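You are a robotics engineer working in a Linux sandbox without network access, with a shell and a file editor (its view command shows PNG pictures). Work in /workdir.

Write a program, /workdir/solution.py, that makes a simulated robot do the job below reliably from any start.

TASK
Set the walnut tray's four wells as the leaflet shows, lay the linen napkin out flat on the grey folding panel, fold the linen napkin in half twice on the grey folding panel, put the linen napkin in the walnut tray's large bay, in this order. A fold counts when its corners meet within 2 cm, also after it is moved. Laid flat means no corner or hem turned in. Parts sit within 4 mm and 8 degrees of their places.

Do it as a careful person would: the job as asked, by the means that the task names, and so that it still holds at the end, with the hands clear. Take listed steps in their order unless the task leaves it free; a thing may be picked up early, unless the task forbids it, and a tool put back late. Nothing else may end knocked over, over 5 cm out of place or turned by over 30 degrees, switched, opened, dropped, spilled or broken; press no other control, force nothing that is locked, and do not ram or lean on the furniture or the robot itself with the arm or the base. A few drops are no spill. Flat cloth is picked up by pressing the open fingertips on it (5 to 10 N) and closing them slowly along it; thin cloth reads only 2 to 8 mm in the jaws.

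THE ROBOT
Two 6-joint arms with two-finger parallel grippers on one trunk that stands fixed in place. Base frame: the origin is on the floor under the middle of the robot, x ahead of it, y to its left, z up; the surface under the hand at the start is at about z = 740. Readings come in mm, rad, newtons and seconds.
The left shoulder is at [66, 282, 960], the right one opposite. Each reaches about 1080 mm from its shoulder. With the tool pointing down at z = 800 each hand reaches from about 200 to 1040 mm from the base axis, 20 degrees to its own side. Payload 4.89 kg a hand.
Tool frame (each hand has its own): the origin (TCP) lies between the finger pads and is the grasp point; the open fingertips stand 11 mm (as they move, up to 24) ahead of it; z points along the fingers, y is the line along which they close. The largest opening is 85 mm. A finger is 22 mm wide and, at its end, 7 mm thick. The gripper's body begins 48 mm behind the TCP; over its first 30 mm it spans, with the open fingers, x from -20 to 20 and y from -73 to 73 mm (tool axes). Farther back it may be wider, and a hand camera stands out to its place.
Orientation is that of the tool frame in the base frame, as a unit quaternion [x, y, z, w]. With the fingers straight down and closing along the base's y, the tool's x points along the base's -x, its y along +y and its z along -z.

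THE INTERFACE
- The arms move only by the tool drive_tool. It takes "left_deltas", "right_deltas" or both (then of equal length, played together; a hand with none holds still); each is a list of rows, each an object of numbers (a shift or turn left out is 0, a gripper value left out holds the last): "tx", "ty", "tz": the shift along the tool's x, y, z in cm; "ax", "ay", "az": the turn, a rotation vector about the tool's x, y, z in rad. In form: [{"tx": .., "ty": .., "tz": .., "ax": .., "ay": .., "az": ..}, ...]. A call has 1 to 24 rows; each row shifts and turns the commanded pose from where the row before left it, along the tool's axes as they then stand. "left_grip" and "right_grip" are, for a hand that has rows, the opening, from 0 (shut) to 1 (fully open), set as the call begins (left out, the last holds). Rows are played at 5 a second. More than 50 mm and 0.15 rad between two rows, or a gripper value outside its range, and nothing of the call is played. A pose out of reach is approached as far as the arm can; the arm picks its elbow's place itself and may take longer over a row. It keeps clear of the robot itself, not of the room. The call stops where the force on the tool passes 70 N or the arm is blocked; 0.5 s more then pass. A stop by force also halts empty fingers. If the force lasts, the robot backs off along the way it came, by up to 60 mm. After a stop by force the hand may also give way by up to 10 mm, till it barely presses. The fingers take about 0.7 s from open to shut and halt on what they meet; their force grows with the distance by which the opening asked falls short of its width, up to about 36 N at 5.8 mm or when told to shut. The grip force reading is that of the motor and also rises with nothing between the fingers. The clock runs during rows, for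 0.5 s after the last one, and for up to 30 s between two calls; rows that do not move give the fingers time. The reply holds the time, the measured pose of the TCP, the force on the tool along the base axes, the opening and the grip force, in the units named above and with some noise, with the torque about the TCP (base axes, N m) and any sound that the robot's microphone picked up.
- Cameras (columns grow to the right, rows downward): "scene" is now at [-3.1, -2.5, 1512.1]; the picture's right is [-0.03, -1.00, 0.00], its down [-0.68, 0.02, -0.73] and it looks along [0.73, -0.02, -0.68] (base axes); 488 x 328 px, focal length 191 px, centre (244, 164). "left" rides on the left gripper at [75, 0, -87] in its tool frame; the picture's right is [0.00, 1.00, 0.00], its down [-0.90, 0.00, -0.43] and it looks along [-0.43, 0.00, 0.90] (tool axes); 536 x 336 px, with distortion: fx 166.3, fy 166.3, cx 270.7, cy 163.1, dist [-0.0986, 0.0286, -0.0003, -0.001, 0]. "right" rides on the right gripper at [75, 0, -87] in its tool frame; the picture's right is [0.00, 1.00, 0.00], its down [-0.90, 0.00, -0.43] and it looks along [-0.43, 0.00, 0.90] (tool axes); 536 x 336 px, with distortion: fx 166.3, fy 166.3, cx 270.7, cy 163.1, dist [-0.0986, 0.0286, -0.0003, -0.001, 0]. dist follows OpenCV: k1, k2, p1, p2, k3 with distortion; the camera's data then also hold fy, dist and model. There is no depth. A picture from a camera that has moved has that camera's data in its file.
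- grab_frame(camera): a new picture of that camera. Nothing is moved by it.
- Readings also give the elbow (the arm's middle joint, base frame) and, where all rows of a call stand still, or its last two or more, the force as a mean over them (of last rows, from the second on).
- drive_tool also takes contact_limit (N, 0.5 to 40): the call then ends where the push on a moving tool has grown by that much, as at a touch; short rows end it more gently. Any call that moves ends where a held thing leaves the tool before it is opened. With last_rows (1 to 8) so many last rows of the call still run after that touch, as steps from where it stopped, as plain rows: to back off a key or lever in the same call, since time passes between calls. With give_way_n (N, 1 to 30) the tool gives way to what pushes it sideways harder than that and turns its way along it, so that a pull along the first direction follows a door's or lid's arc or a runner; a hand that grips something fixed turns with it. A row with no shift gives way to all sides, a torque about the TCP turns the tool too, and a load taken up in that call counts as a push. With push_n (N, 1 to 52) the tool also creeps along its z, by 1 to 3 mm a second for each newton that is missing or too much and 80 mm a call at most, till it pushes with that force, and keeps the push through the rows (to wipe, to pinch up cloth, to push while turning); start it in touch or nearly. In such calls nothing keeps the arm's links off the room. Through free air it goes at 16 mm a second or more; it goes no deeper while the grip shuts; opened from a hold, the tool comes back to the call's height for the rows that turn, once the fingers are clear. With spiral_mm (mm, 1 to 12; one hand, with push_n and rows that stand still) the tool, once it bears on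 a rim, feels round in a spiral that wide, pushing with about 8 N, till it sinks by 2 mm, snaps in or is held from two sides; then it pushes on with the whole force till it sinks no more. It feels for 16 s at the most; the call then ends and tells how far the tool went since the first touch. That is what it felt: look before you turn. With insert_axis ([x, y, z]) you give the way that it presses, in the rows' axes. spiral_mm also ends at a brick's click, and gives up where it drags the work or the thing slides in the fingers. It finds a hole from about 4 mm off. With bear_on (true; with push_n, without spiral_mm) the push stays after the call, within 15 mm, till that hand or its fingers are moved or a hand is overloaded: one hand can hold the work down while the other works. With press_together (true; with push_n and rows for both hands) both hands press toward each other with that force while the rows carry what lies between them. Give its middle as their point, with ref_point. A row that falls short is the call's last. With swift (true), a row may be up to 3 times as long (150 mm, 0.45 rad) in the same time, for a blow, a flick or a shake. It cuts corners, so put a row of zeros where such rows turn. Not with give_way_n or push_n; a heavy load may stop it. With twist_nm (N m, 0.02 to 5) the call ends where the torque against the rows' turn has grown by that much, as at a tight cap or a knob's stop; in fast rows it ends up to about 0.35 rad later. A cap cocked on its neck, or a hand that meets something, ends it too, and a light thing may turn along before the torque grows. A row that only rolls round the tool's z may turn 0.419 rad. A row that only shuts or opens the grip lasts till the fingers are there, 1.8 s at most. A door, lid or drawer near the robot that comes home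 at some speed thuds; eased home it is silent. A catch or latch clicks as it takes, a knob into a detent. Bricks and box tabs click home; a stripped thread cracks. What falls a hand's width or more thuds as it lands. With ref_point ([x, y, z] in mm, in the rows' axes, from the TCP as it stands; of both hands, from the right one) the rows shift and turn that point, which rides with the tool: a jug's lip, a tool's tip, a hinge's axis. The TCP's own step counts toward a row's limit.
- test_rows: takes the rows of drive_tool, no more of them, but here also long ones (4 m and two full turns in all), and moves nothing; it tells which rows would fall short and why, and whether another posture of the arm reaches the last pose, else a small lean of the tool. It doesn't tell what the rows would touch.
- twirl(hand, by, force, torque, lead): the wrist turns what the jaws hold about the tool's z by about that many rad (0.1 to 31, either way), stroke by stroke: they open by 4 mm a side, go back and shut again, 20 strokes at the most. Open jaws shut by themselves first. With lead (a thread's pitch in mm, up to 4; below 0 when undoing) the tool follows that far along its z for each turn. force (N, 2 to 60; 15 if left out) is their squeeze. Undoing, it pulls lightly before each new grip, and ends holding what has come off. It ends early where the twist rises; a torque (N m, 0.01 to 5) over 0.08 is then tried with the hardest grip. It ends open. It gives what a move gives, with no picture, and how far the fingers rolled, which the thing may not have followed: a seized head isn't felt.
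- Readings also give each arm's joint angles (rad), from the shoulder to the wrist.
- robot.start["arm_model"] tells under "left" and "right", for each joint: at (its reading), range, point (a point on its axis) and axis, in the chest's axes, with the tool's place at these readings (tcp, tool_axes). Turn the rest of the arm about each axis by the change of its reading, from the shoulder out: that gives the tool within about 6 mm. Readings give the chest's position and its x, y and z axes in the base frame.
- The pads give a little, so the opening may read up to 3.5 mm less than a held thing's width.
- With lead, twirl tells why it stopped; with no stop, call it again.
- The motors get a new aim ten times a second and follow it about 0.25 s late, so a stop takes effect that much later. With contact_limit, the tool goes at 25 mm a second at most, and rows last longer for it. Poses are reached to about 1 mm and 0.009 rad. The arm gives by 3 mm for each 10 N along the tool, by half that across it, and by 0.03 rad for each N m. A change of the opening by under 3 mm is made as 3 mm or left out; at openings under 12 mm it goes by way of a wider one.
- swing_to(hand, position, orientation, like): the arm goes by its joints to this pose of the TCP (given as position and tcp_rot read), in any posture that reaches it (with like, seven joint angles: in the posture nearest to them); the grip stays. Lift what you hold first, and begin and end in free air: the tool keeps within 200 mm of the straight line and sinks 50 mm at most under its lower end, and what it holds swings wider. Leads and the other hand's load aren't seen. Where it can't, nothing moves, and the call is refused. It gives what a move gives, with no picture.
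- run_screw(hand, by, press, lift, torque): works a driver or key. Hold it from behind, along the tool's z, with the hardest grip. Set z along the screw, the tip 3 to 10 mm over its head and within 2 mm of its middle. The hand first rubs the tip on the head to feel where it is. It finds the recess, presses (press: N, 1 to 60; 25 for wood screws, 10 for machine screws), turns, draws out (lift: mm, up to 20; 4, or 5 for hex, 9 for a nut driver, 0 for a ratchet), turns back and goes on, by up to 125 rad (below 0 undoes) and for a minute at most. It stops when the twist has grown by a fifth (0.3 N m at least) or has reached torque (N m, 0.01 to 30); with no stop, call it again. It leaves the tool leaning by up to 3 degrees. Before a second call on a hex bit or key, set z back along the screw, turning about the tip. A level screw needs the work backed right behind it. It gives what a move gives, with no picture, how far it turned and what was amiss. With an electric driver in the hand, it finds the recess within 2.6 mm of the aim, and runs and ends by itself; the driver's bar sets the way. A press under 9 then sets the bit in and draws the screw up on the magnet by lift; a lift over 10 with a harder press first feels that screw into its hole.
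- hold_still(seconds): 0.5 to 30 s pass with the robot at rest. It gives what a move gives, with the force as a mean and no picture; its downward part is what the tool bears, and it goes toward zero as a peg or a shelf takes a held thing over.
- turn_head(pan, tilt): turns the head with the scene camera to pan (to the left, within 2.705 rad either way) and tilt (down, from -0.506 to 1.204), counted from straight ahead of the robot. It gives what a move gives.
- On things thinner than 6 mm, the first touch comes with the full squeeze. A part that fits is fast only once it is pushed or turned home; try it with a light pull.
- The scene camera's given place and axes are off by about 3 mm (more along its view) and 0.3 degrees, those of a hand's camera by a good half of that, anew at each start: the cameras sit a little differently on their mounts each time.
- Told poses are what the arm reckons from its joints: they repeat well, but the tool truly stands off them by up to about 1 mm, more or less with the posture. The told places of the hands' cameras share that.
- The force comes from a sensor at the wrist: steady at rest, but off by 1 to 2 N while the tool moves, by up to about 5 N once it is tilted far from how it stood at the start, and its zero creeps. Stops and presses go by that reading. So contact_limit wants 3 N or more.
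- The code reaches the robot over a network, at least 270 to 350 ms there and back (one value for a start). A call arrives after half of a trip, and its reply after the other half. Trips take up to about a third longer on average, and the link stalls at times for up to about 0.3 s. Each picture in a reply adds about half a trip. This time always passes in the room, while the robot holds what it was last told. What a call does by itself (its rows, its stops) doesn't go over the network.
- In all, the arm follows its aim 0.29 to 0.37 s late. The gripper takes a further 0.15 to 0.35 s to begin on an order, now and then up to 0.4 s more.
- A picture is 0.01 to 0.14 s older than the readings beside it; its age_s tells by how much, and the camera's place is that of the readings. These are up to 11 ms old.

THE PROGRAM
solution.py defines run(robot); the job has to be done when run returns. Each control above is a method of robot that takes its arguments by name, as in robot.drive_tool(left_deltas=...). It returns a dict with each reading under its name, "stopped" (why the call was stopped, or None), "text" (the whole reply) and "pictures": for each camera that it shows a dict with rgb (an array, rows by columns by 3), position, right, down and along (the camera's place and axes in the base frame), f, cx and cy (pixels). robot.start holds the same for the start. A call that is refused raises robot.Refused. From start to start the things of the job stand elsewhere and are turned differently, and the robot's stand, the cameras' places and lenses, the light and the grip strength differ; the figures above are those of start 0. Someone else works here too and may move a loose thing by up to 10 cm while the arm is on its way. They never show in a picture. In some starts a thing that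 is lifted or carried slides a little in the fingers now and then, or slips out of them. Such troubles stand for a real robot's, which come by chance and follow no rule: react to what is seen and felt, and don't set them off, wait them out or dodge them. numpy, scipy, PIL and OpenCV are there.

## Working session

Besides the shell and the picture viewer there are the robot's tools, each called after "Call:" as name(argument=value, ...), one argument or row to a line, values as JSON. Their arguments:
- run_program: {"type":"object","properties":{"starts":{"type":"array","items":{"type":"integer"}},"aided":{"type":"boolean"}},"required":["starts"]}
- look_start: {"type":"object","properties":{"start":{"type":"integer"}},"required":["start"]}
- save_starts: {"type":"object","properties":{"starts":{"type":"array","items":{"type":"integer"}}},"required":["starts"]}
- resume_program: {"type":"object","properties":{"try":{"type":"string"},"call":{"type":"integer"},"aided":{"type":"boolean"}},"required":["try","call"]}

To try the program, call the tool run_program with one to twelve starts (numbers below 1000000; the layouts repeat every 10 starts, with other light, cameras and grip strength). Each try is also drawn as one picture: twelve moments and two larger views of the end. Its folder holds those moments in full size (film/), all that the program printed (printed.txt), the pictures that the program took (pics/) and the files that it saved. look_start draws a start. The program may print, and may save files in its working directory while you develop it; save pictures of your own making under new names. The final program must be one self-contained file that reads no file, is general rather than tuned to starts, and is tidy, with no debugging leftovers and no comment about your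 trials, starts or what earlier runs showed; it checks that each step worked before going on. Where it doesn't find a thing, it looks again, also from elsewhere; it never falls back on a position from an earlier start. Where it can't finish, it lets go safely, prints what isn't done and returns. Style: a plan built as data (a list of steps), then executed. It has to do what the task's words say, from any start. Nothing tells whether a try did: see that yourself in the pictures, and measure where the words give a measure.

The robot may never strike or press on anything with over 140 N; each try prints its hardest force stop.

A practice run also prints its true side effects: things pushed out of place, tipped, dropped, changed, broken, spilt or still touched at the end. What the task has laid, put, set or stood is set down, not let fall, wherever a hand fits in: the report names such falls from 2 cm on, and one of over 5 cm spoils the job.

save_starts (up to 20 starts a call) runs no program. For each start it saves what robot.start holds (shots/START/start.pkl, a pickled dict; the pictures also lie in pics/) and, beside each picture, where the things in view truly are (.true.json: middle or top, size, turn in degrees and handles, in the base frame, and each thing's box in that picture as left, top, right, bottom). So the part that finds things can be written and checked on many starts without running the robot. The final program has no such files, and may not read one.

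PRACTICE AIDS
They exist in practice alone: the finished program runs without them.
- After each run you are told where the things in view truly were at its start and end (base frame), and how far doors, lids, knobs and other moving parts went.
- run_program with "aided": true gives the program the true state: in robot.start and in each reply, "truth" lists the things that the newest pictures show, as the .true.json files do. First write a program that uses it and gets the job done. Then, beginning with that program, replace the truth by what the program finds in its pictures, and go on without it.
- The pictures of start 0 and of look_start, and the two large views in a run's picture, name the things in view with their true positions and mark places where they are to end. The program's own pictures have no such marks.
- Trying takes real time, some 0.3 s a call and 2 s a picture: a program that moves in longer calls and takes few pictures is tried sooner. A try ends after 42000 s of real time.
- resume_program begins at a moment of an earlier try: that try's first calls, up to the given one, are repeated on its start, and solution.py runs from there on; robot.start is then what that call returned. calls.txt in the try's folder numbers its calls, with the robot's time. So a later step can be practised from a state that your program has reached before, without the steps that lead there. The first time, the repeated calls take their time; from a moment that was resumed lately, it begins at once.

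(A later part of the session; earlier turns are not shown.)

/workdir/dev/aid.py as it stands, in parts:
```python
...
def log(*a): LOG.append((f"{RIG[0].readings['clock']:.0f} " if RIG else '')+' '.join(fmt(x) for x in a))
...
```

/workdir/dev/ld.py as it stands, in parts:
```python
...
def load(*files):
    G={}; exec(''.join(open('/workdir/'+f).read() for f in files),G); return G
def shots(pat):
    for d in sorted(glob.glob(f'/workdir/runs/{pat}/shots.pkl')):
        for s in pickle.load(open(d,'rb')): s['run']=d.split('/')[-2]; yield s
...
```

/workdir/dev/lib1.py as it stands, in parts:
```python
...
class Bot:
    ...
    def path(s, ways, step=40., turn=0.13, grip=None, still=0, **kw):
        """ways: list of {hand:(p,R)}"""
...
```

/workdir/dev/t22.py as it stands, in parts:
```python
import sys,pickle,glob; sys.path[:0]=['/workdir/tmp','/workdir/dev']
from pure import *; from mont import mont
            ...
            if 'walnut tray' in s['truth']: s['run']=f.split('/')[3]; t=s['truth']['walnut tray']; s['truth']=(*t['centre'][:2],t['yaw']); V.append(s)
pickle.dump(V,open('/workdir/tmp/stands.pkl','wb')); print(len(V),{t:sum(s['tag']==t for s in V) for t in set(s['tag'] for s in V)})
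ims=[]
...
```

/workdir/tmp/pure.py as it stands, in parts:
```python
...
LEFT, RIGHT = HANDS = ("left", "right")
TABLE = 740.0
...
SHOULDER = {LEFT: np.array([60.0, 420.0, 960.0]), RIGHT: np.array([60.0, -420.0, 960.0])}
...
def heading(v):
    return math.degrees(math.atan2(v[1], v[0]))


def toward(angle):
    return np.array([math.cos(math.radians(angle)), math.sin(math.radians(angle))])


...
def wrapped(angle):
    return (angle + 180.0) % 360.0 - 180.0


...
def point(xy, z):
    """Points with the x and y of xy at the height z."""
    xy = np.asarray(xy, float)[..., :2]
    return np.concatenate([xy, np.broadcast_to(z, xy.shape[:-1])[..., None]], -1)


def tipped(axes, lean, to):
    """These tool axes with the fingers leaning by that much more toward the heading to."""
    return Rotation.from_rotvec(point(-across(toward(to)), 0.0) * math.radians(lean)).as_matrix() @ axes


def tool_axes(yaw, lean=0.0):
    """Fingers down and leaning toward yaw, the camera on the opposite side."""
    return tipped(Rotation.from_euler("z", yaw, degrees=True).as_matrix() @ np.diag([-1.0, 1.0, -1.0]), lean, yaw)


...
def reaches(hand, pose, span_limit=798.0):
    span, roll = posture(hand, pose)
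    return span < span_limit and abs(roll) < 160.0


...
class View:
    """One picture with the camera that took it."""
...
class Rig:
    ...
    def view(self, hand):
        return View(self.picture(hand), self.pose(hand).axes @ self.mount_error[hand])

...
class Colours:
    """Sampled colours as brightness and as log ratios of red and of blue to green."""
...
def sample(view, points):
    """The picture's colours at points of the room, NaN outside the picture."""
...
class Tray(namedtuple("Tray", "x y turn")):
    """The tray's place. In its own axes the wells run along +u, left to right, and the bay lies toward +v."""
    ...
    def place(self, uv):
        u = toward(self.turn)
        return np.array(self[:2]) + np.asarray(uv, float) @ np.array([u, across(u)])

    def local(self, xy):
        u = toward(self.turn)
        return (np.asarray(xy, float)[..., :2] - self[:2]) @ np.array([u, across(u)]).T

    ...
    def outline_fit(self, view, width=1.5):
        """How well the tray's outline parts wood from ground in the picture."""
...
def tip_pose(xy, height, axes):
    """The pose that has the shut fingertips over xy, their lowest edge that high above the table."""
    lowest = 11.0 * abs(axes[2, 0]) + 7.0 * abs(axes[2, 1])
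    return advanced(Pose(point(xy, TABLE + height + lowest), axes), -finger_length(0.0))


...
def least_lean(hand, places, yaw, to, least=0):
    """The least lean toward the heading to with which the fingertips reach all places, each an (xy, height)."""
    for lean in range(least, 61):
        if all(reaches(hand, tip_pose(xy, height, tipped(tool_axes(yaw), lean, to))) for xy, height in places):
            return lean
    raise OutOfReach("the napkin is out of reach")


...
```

View /workdir/tmp/a.png

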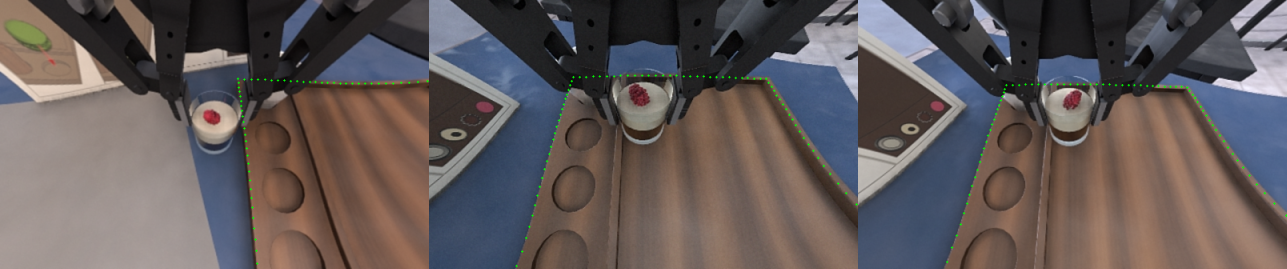

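```bash
cd /workdir && cat > dev/t23.py <<'E'
import sys,pickle,time; sys.path[:0]=['/workdir/tmp','/workdir/dev']
from pure import *
V=pickle.load(open('/workdir/tmp/stands.pkl','rb')); rng=np.random.default_rng(0)
def misfit(self,view,width=6.):
    share = np.linspace(-0.95, 0.95, 50)
    normals = np.repeat([[1.0, 0.0], [-1.0, 0.0], [0.0, 1.0], [0.0, -1.0]], len(share), axis=0)
    edge = (normals + np.tile(share, 4)[:, None] * abs(normals[:, ::-1])) * self.HALF
    wall_shows = np.sum((self.local(view.origin) - edge) * normals, -1) > 0.0
    z = np.where(wall_shows, TABLE, np.where(edge[:, 1] > self.BAY_FROM, self.RIM, self.BOARD))
    inner, outer = (Colours(sample(view, point(self.place(edge + side * normals), z))) for side in (-width, width))
    bad=(outer.wood|inner.table).sum(); good=(inner.wood&outer.seen&~outer.wood).sum()
    return bad,good
R={}
for s in V:
    v=View(s['pic'],s['pose'][1]@s['err']); T=Tray(*s['truth'])
    for d in(0,2,4,12,30,60,100):
        for k in range(4):
            t=Tray(*(np.array(T[:2])+d*toward(rng.uniform(0,360))),T.turn+rng.normal()*.3); b,g=misfit(t,v,7.)
            R.setdefault((s['tag'],d),[]).append((t.outline_fit(v,7.),b/max(b+g,1),g))
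for k,r in sorted(R.items()):
    r=np.array(r); print(k,'fit',np.percentile(r[:,0],[0,2,50,90,98,100]).round(2),'bad',np.percentile(r[:,1],[0,2,10,50,98,100]).round(2),'good',r[:,2].min(), 'pass',np.mean((r[:,1]<.2)&(r[:,0]>.27)).round(3))
E
python3 dev/t23.py
```

```text
('make_room', 0) fit [0.35 0.35 0.4  0.48 0.49 0.49] bad [0.   0.   0.   0.02 0.08 0.08] good 73.0 pass 1.0
('make_room', 2) fit [0.32 0.33 0.4  0.48 0.49 0.49] bad [0.   0.   0.   0.02 0.09 0.1 ] good 75.0 pass 1.0
('make_room', 4) fit [0.27 0.29 0.39 0.46 0.48 0.48] bad [0.   0.   0.   0.02 0.28 0.32] good 73.0 pass 0.944
('make_room', 12) fit [0.01 0.02 0.14 0.25 0.32 0.33] bad [0.   0.03 0.25 0.54 0.97 0.99] good 1.0 pass 0.056
('make_room', 30) fit [-0.09 -0.08  0.02  0.27  0.31  0.32] bad [0.21 0.23 0.3  0.91 1.   1.  ] good 0.0 pass 0.0
('make_room', 60) fit [-0.03 -0.03  0.01  0.19  0.23  0.24] bad [0.33 0.33 0.51 0.92 1.   1.  ] good 0.0 pass 0.0
('make_room', 100) fit [-0.04 -0.03  0.    0.03  0.06  0.08] bad [0.78 0.79 0.85 0.94 1.   1.  ] good 0.0 pass 0.0
('offset_from_well', 0) fit [0.28 0.3  0.41 0.46 0.47 0.48] bad [0.   0.   0.   0.   0.01 0.08] good 52.0 pass 1.0
('offset_from_well', 2) fit [0.27 0.31 0.41 0.46 0.48 0.5 ] bad [0.   0.   0.   0.   0.02 0.06] good 51.0 pass 1.0
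('offset_from_well', 4) fit [0.26 0.28 0.4  0.45 0.48 0.5 ] bad [0.   0.   0.   0.   0.07 0.16] good 50.0 pass 0.991
('offset_from_well', 12) fit [-0.02  0.02  0.15  0.26  0.3   0.32] bad [0.06 0.18 0.29 0.54 0.99 1.  ] good 0.0 pass 0.0
('offset_from_well', 30) fit [-0.07 -0.04  0.01  0.22  0.29  0.32] bad [0.   0.19 0.43 0.95 1.   1.  ] good 0.0 pass 0.009
('offset_from_well', 60) fit [-0.06 -0.02  0.    0.12  0.22  0.28] bad [0.   0.41 0.65 0.96 1.   1.  ] good 0.0 pass 0.0
('offset_from_well', 100) fit [-0.05 -0.04  0.    0.04  0.19  0.26] bad [0.35 0.53 0.84 0.98 1.   1.  ] good 0.0 pass 0.0
('put_in_bay', 0) fit [0.31 0.31 0.38 0.45 0.45 0.45] bad [0.02 0.02 0.02 0.07 0.09 0.09] good 113.0 pass 1.0
('put_in_bay', 2) fit [0.3  0.3  0.37 0.44 0.45 0.45] bad [0.02 0.02 0.02 0.06 0.09 0.09] good 113.0 pass 1.0
('put_in_bay', 4) fit [0.27 0.28 0.35 0.43 0.44 0.45] bad [0.02 0.02 0.02 0.06 0.1  0.1 ] good 111.0 pass 0.958
('put_in_bay', 12) fit [0.03 0.04 0.18 0.21 0.23 0.23] bad [0.24 0.25 0.35 0.46 0.93 0.96] good 4.0 pass 0.0
('put_in_bay', 30) fit [-0.02 -0.01  0.01  0.15  0.19  0.2 ] bad [0.44 0.45 0.49 0.96 1.   1.  ] good 0.0 pass 0.0
('put_in_bay', 60) fit [-0.01 -0.01  0.    0.11  0.17  0.19] bad [0.46 0.49 0.56 0.96 1.   1.  ] good 0.0 pass 0.0
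('put_in_bay', 100) fit [-0.03 -0.02  0.    0.01  0.06  0.09] bad [0.65 0.72 0.87 0.97 1.   1.  ] good 0.0 pass 0.0
('to_well', 0) fit [0.27 0.31 0.37 0.42 0.46 0.47] bad [0.   0.   0.   0.   0.14 0.2 ] good 47.0 pass 1.0
('to_well', 2) fit [0.26 0.31 0.37 0.41 0.45 0.47] bad [0.   0.   0.   0.   0.15 0.22] good 37.0 pass 0.986
('to_well', 4) fit [0.26 0.28 0.36 0.41 0.45 0.47] bad [0.   0.   0.   0.   0.15 0.23] good 38.0 pass 0.989
('to_well', 12) fit [-0.06  0.01  0.16  0.24  0.32  0.36] bad [0.   0.06 0.24 0.49 0.95 1.  ] good 0.0 pass 0.028
('to_well', 30) fit [-0.09 -0.05  0.01  0.18  0.3   0.34] bad [0.   0.22 0.47 0.93 1.   1.  ] good 0.0 pass 0.008
('to_well', 60) fit [-0.07 -0.04  0.01  0.12  0.22  0.28] bad [0.21 0.4  0.63 0.94 1.   1.  ] good 0.0 pass 0.0
('to_well', 100) fit [-0.06 -0.05  0.    0.04  0.14  0.22] bad [0.38 0.56 0.81 0.96 1.   1.  ] good 0.0 pass 0.0
```

```bash
cd /workdir && cat > dev/t24.py <<'E'
import sys,pickle,glob,re,os; sys.path[:0]=['/workdir/tmp','/workdir/dev']
from pure import *
W={'espr':0,'mous':1,'flut':2,'pist':3,'rasp':3}; out={k:[] for k in W}
for f in sorted(sum((glob.glob(f'/workdir/runs/{r}_start*/shots.pkl') for r in sys.argv[1:]),[])):
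    S=pickle.load(open(f,'rb')); L=open(os.path.dirname(f)+'/log.txt').read().split('\n'); pic=sd=None
    for l in L:
        m=re.search(r'pic#(\d+)',l); pic=int(m[1]) if m else pic
        m=re.search(r'set_down -> (\S+)',l); sd=m[1] if m else sd
        m=re.search(r'offset_from_well (\w+) -> (\S+)',l)
        if m:
            T=S[pic]['truth']
            if not T: continue
            t=T['walnut tray']; tr=Tray(*t['centre'][:2],t['yaw']); d=[v for k,v in T.items() if k.startswith(m[1])][0]
            out[m[1]].append(f"{f.split('start')[1].split('/')[0]}:s{sd},o{m[2]},z{d['centre'][2]:.0f},t{d.get('tilt')}")
for k,v in out.items(): print(k,' '.join(v)); print()
E
python3 dev/t24.py 019 020 021 036; grep -A12 'fluted cake into' runs/036_start644/log.txt | head -0; cat runs/036_start644/calls.txt | head -3
```

```text
espr 50:s0.1,o1.0,z775,t0 51:s0.2,o0.6,z775,t0 54:s0.2,o0.5,z775,t0 55:s0.2,o0.7,z775,t0 56:s-0.2,o1.0,z775,t0 58:s4.9,o3.7,z777,t8 58:s0.1,o0.1,z775,t0 59:s-0.2,o0.9,z775,t0 640:s-0.1,o1.9,z775,t0 641:s0.1,o0.4,z775,t0 642:s0.2,o0.9,z775,t0 643:s-7.1,o0.8,z775,t0 645:s-0.2,o2.0,z775,t0 646:s0.0,o0.7,z775,t0 647:s0.4,o0.9,z775,t0 648:s0.0,o1.4,z775,t0 649:s0.3,o1.0,z775,t0

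mous 50:s0.2,o0.9,z773,t0 51:s0.2,o1.0,z773,t0 54:s-0.1,o1.4,z773,t0 55:s-2.9,o1.4,z773,t0 55:s12.7,o55.2,z766,t0 55:s0.0,o0.5,z773,t0 56:s0.1,o1.4,z773,t0 58:s0.0,o1.5,z773,t0 59:s0.1,o1.0,z773,t0 640:s0.0,o0.9,z773,t0 641:s0.2,o1.1,z773,t0 642:s-0.1,o0.9,z773,t0 643:s0.0,o1.1,z773,t0 645:s-0.2,o0.8,z773,t0 646:s-0.1,o0.9,z773,t0 647:s0.2,o0.5,z773,t0 648:s-0.1,o1.1,z773,t0 649:s0.6,o1.3,z773,t0

flut 50:s-4.9,o0.6,z767,t0 50:s-1.4,o0.7,z767,t0 51:s-2.7,o0.3,z767,t0 51:s-2.4,o0.6,z767,t0 54:s-2.0,o0.8,z767,t0 55:s-1.9,o0.7,z767,t0 56:s-2.6,o0.9,z767,t0 56:s-2.1,o0.8,z767,t0 58:s-0.2,o0.5,z767,t0 640:s0.7,o0.2,z767,t0 641:s0.1,o1.0,z767,t0 642:s0.7,o0.9,z767,t0 643:s0.2,o0.3,z767,t0 645:s1.6,o3.9,z770,t7 645:s0.8,o4.4,z770,t7 645:s0.2,o0.5,z767,t0 646:s-0.1,o0.9,z767,t0 647:s0.2,o0.8,z767,t0 648:s0.4,o1.0,z767,t0 649:s0.1,o0.5,z767,t0

pist 50:s-1.9,o1.3,z758,t0 51:s-2.2,o1.9,z758,t0 54:s-1.5,o0.7,z758,t0 55:s-0.7,o1.3,z758,t0 56:s-0.6,o1.3,z758,t0 640:s0.3,o0.9,z758,t0 641:s0.8,o3.1,z758,t0 641:s0.3,o1.4,z758,t0 642:s0.7,o1.9,z758,t0 643:s0.3,o1.3,z758,t0 645:s0.6,o1.3,z758,t0 646:s1.2,o0.9,z758,t0 647:s0.4,o1.5,z758,t0 648:s0.1,o1.6,z758,t0 649:s1.0,o0.8,z758,t0

rasp 50:s-8.2,o0.2,z781,t0 50:s-9.1,o0.5,z781,t0 50:s-9.6,o1.0,z781,t0 51:s-1.7,o0.5,z781,t0 54:s-1.0,o1.3,z781,t0 55:s-0.5,o0.4,z781,t0 56:s-0.4,o0.6,z781,t0 640:s0.1,o0.7,z781,t0 641:s0.6,o1.4,z781,t0 642:s0.9,o0.2,z781,t0 643:s1.0,o0.5,z781,t0 645:s0.5,o1.3,z781,t0 646:s0.2,o0.7,z781,t0 647:s0.2,o1.1,z781,t0 648:s0.6,o2.0,z781,t0 649:s0.6,o0.8,z781,t0

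1 2.4 s drive_tool
2 3.8 s drive_tool
3 4.0 s grab_frame
```

```bash
cd /workdir && python3 dev/tv.py 036 640:put_in_bay:0 642:put_in_bay:0 643:put_in_bay:0 646:put_in_bay:0 647:put_in_bay:0 649:put_in_bay:0 --raw -c 3 -s 0.95; python3 - <<'E'
import pickle,numpy as np
for n in(640,642,643,646,647,649):
    S=[s for s in pickle.load(open(f'/workdir/runs/036_start{n}/shots.pkl','rb')) if s['tag']=='put_in_bay'][0]; t=S['truth']['linen napkin']; print(n,np.round(S['pose'][0]),np.round(S['pose'][1][:,2],2),t['centre'],t['corners'],t['lies_open'])
E
```

```text
640 [ 859. -332. 1045.] [ 0.  0. -1.] [857.0, -329.0, 944.0] [[790.0, -251.0, 947.0], [777.0, -268.0, 952.0], [937.0, -406.0, 939.0], [940.0, -399.0, 935.0]] 0.06
642 [ 964. -457. 1048.] [ 0.28  0.2  -0.94] [973.0, -450.0, 946.0] [[916.0, -380.0, 953.0], [898.0, -386.0, 943.0], [958.0, -540.0, 931.0], [1013.0, -486.0, 886.0]] 0.08
643 [ 853. -340. 1046.] [-0.   -0.01 -1.  ] [850.0, -339.0, 945.0] [[765.0, -282.0, 952.0], [755.0, -290.0, 948.0], [938.0, -407.0, 944.0], [940.0, -397.0, 934.0]] 0.06
646 [ 989. -397. 1046.] [ 0.36  0.3  -0.88] [999.0, -385.0, 945.0] [[920.0, -334.0, 943.0], [910.0, -342.0, 940.0], [1000.0, -475.0, 927.0], [1047.0, -400.0, 873.0]] 0.08
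647 [ 974. -502. 1047.] [ 0.32 -0.11 -0.94] [983.0, -503.0, 945.0] [[984.0, -401.0, 943.0], [908.0, -561.0, 935.0], [934.0, -582.0, 937.0], [996.0, -407.0, 946.0]] 0.08
649 [ 921. -552. 1047.] [ 0.14 -0.06 -0.99] [925.0, -553.0, 942.0] [[941.0, -455.0, 950.0], [848.0, -624.0, 938.0], [878.0, -641.0, 933.0], [961.0, -460.0, 951.0]] 0.08
```

View /workdir/tmp/a.png

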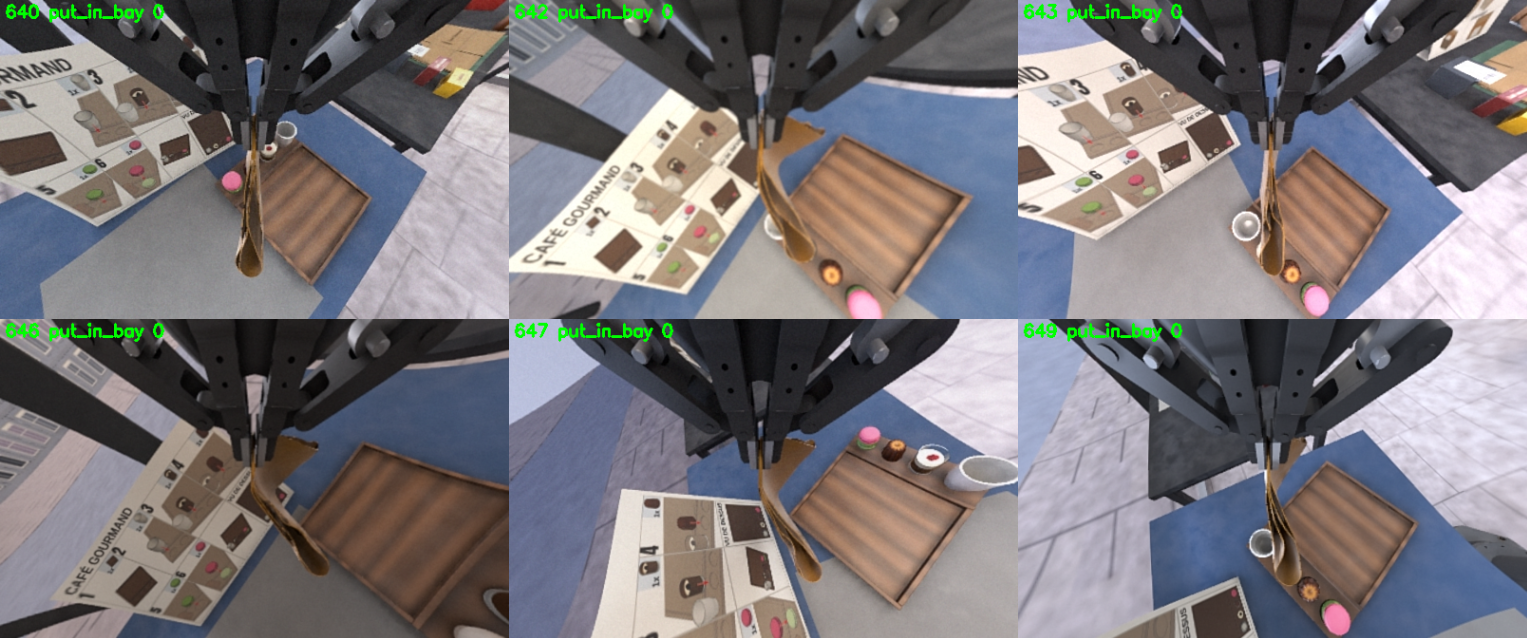

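```bash
cd /workdir && cat > dev/t25.py <<'E'
import sys; sys.path[:0]=['/workdir/tmp','/workdir/dev']
from pure import *
TR=[(815,-429,92),(844,-487,-71),(867,-486,171),(772,-412,-165),(831,-428,102),(811,-617,164),(846,-474,-95),(809,-482,-64.5),(815,-458,108),(842,-484,112.5)]
for n,t in enumerate(TR):
    t=Tray(*t); m=t.place((0,47)); r=[]
    for way in t.turn+np.arange(45,360,90):
        def ll(p,h,to):
            try: return least_lean(RIGHT,[(m+p*toward(way),7+h)],way+90,to)
            except Trouble: return 99
        end=all(reaches(RIGHT,tip_pose(m+p*toward(way),7+h,tipped(tool_axes(way+90),-l,way))) for p,h,l in((56,36,36),(80,11,36)))
        r.append(f'{wrapped(way):.0f}: back {ll(-128,205,way+180)} rad {ll(-128,205,heading(m-128*toward(way)-SHOULDER[RIGHT][:2]))} top {ll(0,275,way+180)} {"ok" if end else "--"}')
    print(n,m.round(),' | '.join(r))
E
python3 dev/t25.py; python3 - <<'E'
import sys,pickle; sys.path[:0]=['/workdir/tmp']
from pure import *
for n in(640,642,643,646,647,649):
    T=pickle.load(open(f'/workdir/runs/036_start{n}/shots.pkl','rb'))[-1]['truth']; t=T['walnut tray']; t=Tray(*t['centre'][:2],t['yaw']); N=T['linen napkin']
    print(n,(t.local(np.array(N['corners']))-(0,38)).round().tolist(),(t.local(np.array(N['own_corners'][0]))-(0,38)).round())
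print(T["walnut tray's large bay"])
E
```

```text
0 [ 768. -431.] 137: back 0 rad 0 top 0 ok | -133: back 0 rad 0 top 0 ok | -43: back 0 rad 0 top 0 -- | 47: back 0 rad 0 top 0 ok
1 [ 888. -472.] -26: back 0 rad 0 top 0 -- | 64: back 40 rad 99 top 99 -- | 154: back 18 rad 17 top 0 ok | -116: back 9 rad 5 top 0 ok
2 [ 860. -532.] -144: back 10 rad 8 top 0 ok | -54: back 0 rad 0 top 0 -- | 36: back 0 rad 0 top 0 -- | 126: back 10 rad 7 top 0 ok
3 [ 784. -457.] -120: back 0 rad 0 top 0 ok | -30: back 0 rad 0 top 0 -- | 60: back 32 rad 99 top 10 ok | 150: back 0 rad 0 top 0 ok
4 [ 785. -438.] 147: back 0 rad 0 top 0 ok | -123: back 0 rad 0 top 0 ok | -33: back 0 rad 0 top 0 -- | 57: back 22 rad 99 top 0 ok
5 [ 798. -662.] -151: back 1 rad 1 top 0 ok | -61: back 0 rad 0 top 0 -- | 29: back 0 rad 0 top 0 -- | 119: back 3 rad 2 top 0 ok
6 [ 893. -478.] -50: back 0 rad 0 top 0 -- | 40: back 0 rad 0 top 0 -- | 130: back 17 rad 13 top 0 ok | -140: back 17 rad 13 top 0 ok
7 [ 851. -462.] -20: back 0 rad 0 top 0 -- | 70: back 53 rad 99 top 99 ok | 160: back 11 rad 10 top 0 ok | -110: back 0 rad 0 top 0 ok
8 [ 770. -473.] 153: back 0 rad 0 top 0 ok | -117: back 0 rad 0 top 0 ok | -27: back 0 rad 0 top 0 -- | 63: back 41 rad 99 top 20 ok
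9 [ 799. -502.] 158: back 1 rad 1 top 0 ok | -112: back 0 rad 0 top 0 ok | -22: back 0 rad 0 top 0 -- | 68: back 54 rad 99 top 34 ok
640 [[74.0, -65.0], [73.0, 91.0], [-81.0, 91.0], [-82.0, -65.0]] [-81.  91.]
642 [[77.0, -64.0], [81.0, 86.0], [-72.0, 66.0], [-81.0, -60.0]] [81. 86.]
643 [[-76.0, -65.0], [82.0, -64.0], [79.0, 91.0], [-73.0, 90.0]] [80. 88.]
646 [[-56.0, -69.0], [76.0, -74.0], [87.0, 81.0], [-67.0, 90.0]] [ 76. -74.]
647 [[-79.0, 83.0], [-83.0, -73.0], [73.0, -47.0], [79.0, 77.0]] [-83. -73.]
649 [[83.0, -62.0], [84.0, 89.0], [-71.0, 92.0], [-75.0, -63.0]] [84. 89.]
{'name': "walnut tray's large bay", 'top': [807.0, -499.0, 747.0], 'size': [236.0, 212.0], 'yaw': 113.0}
```

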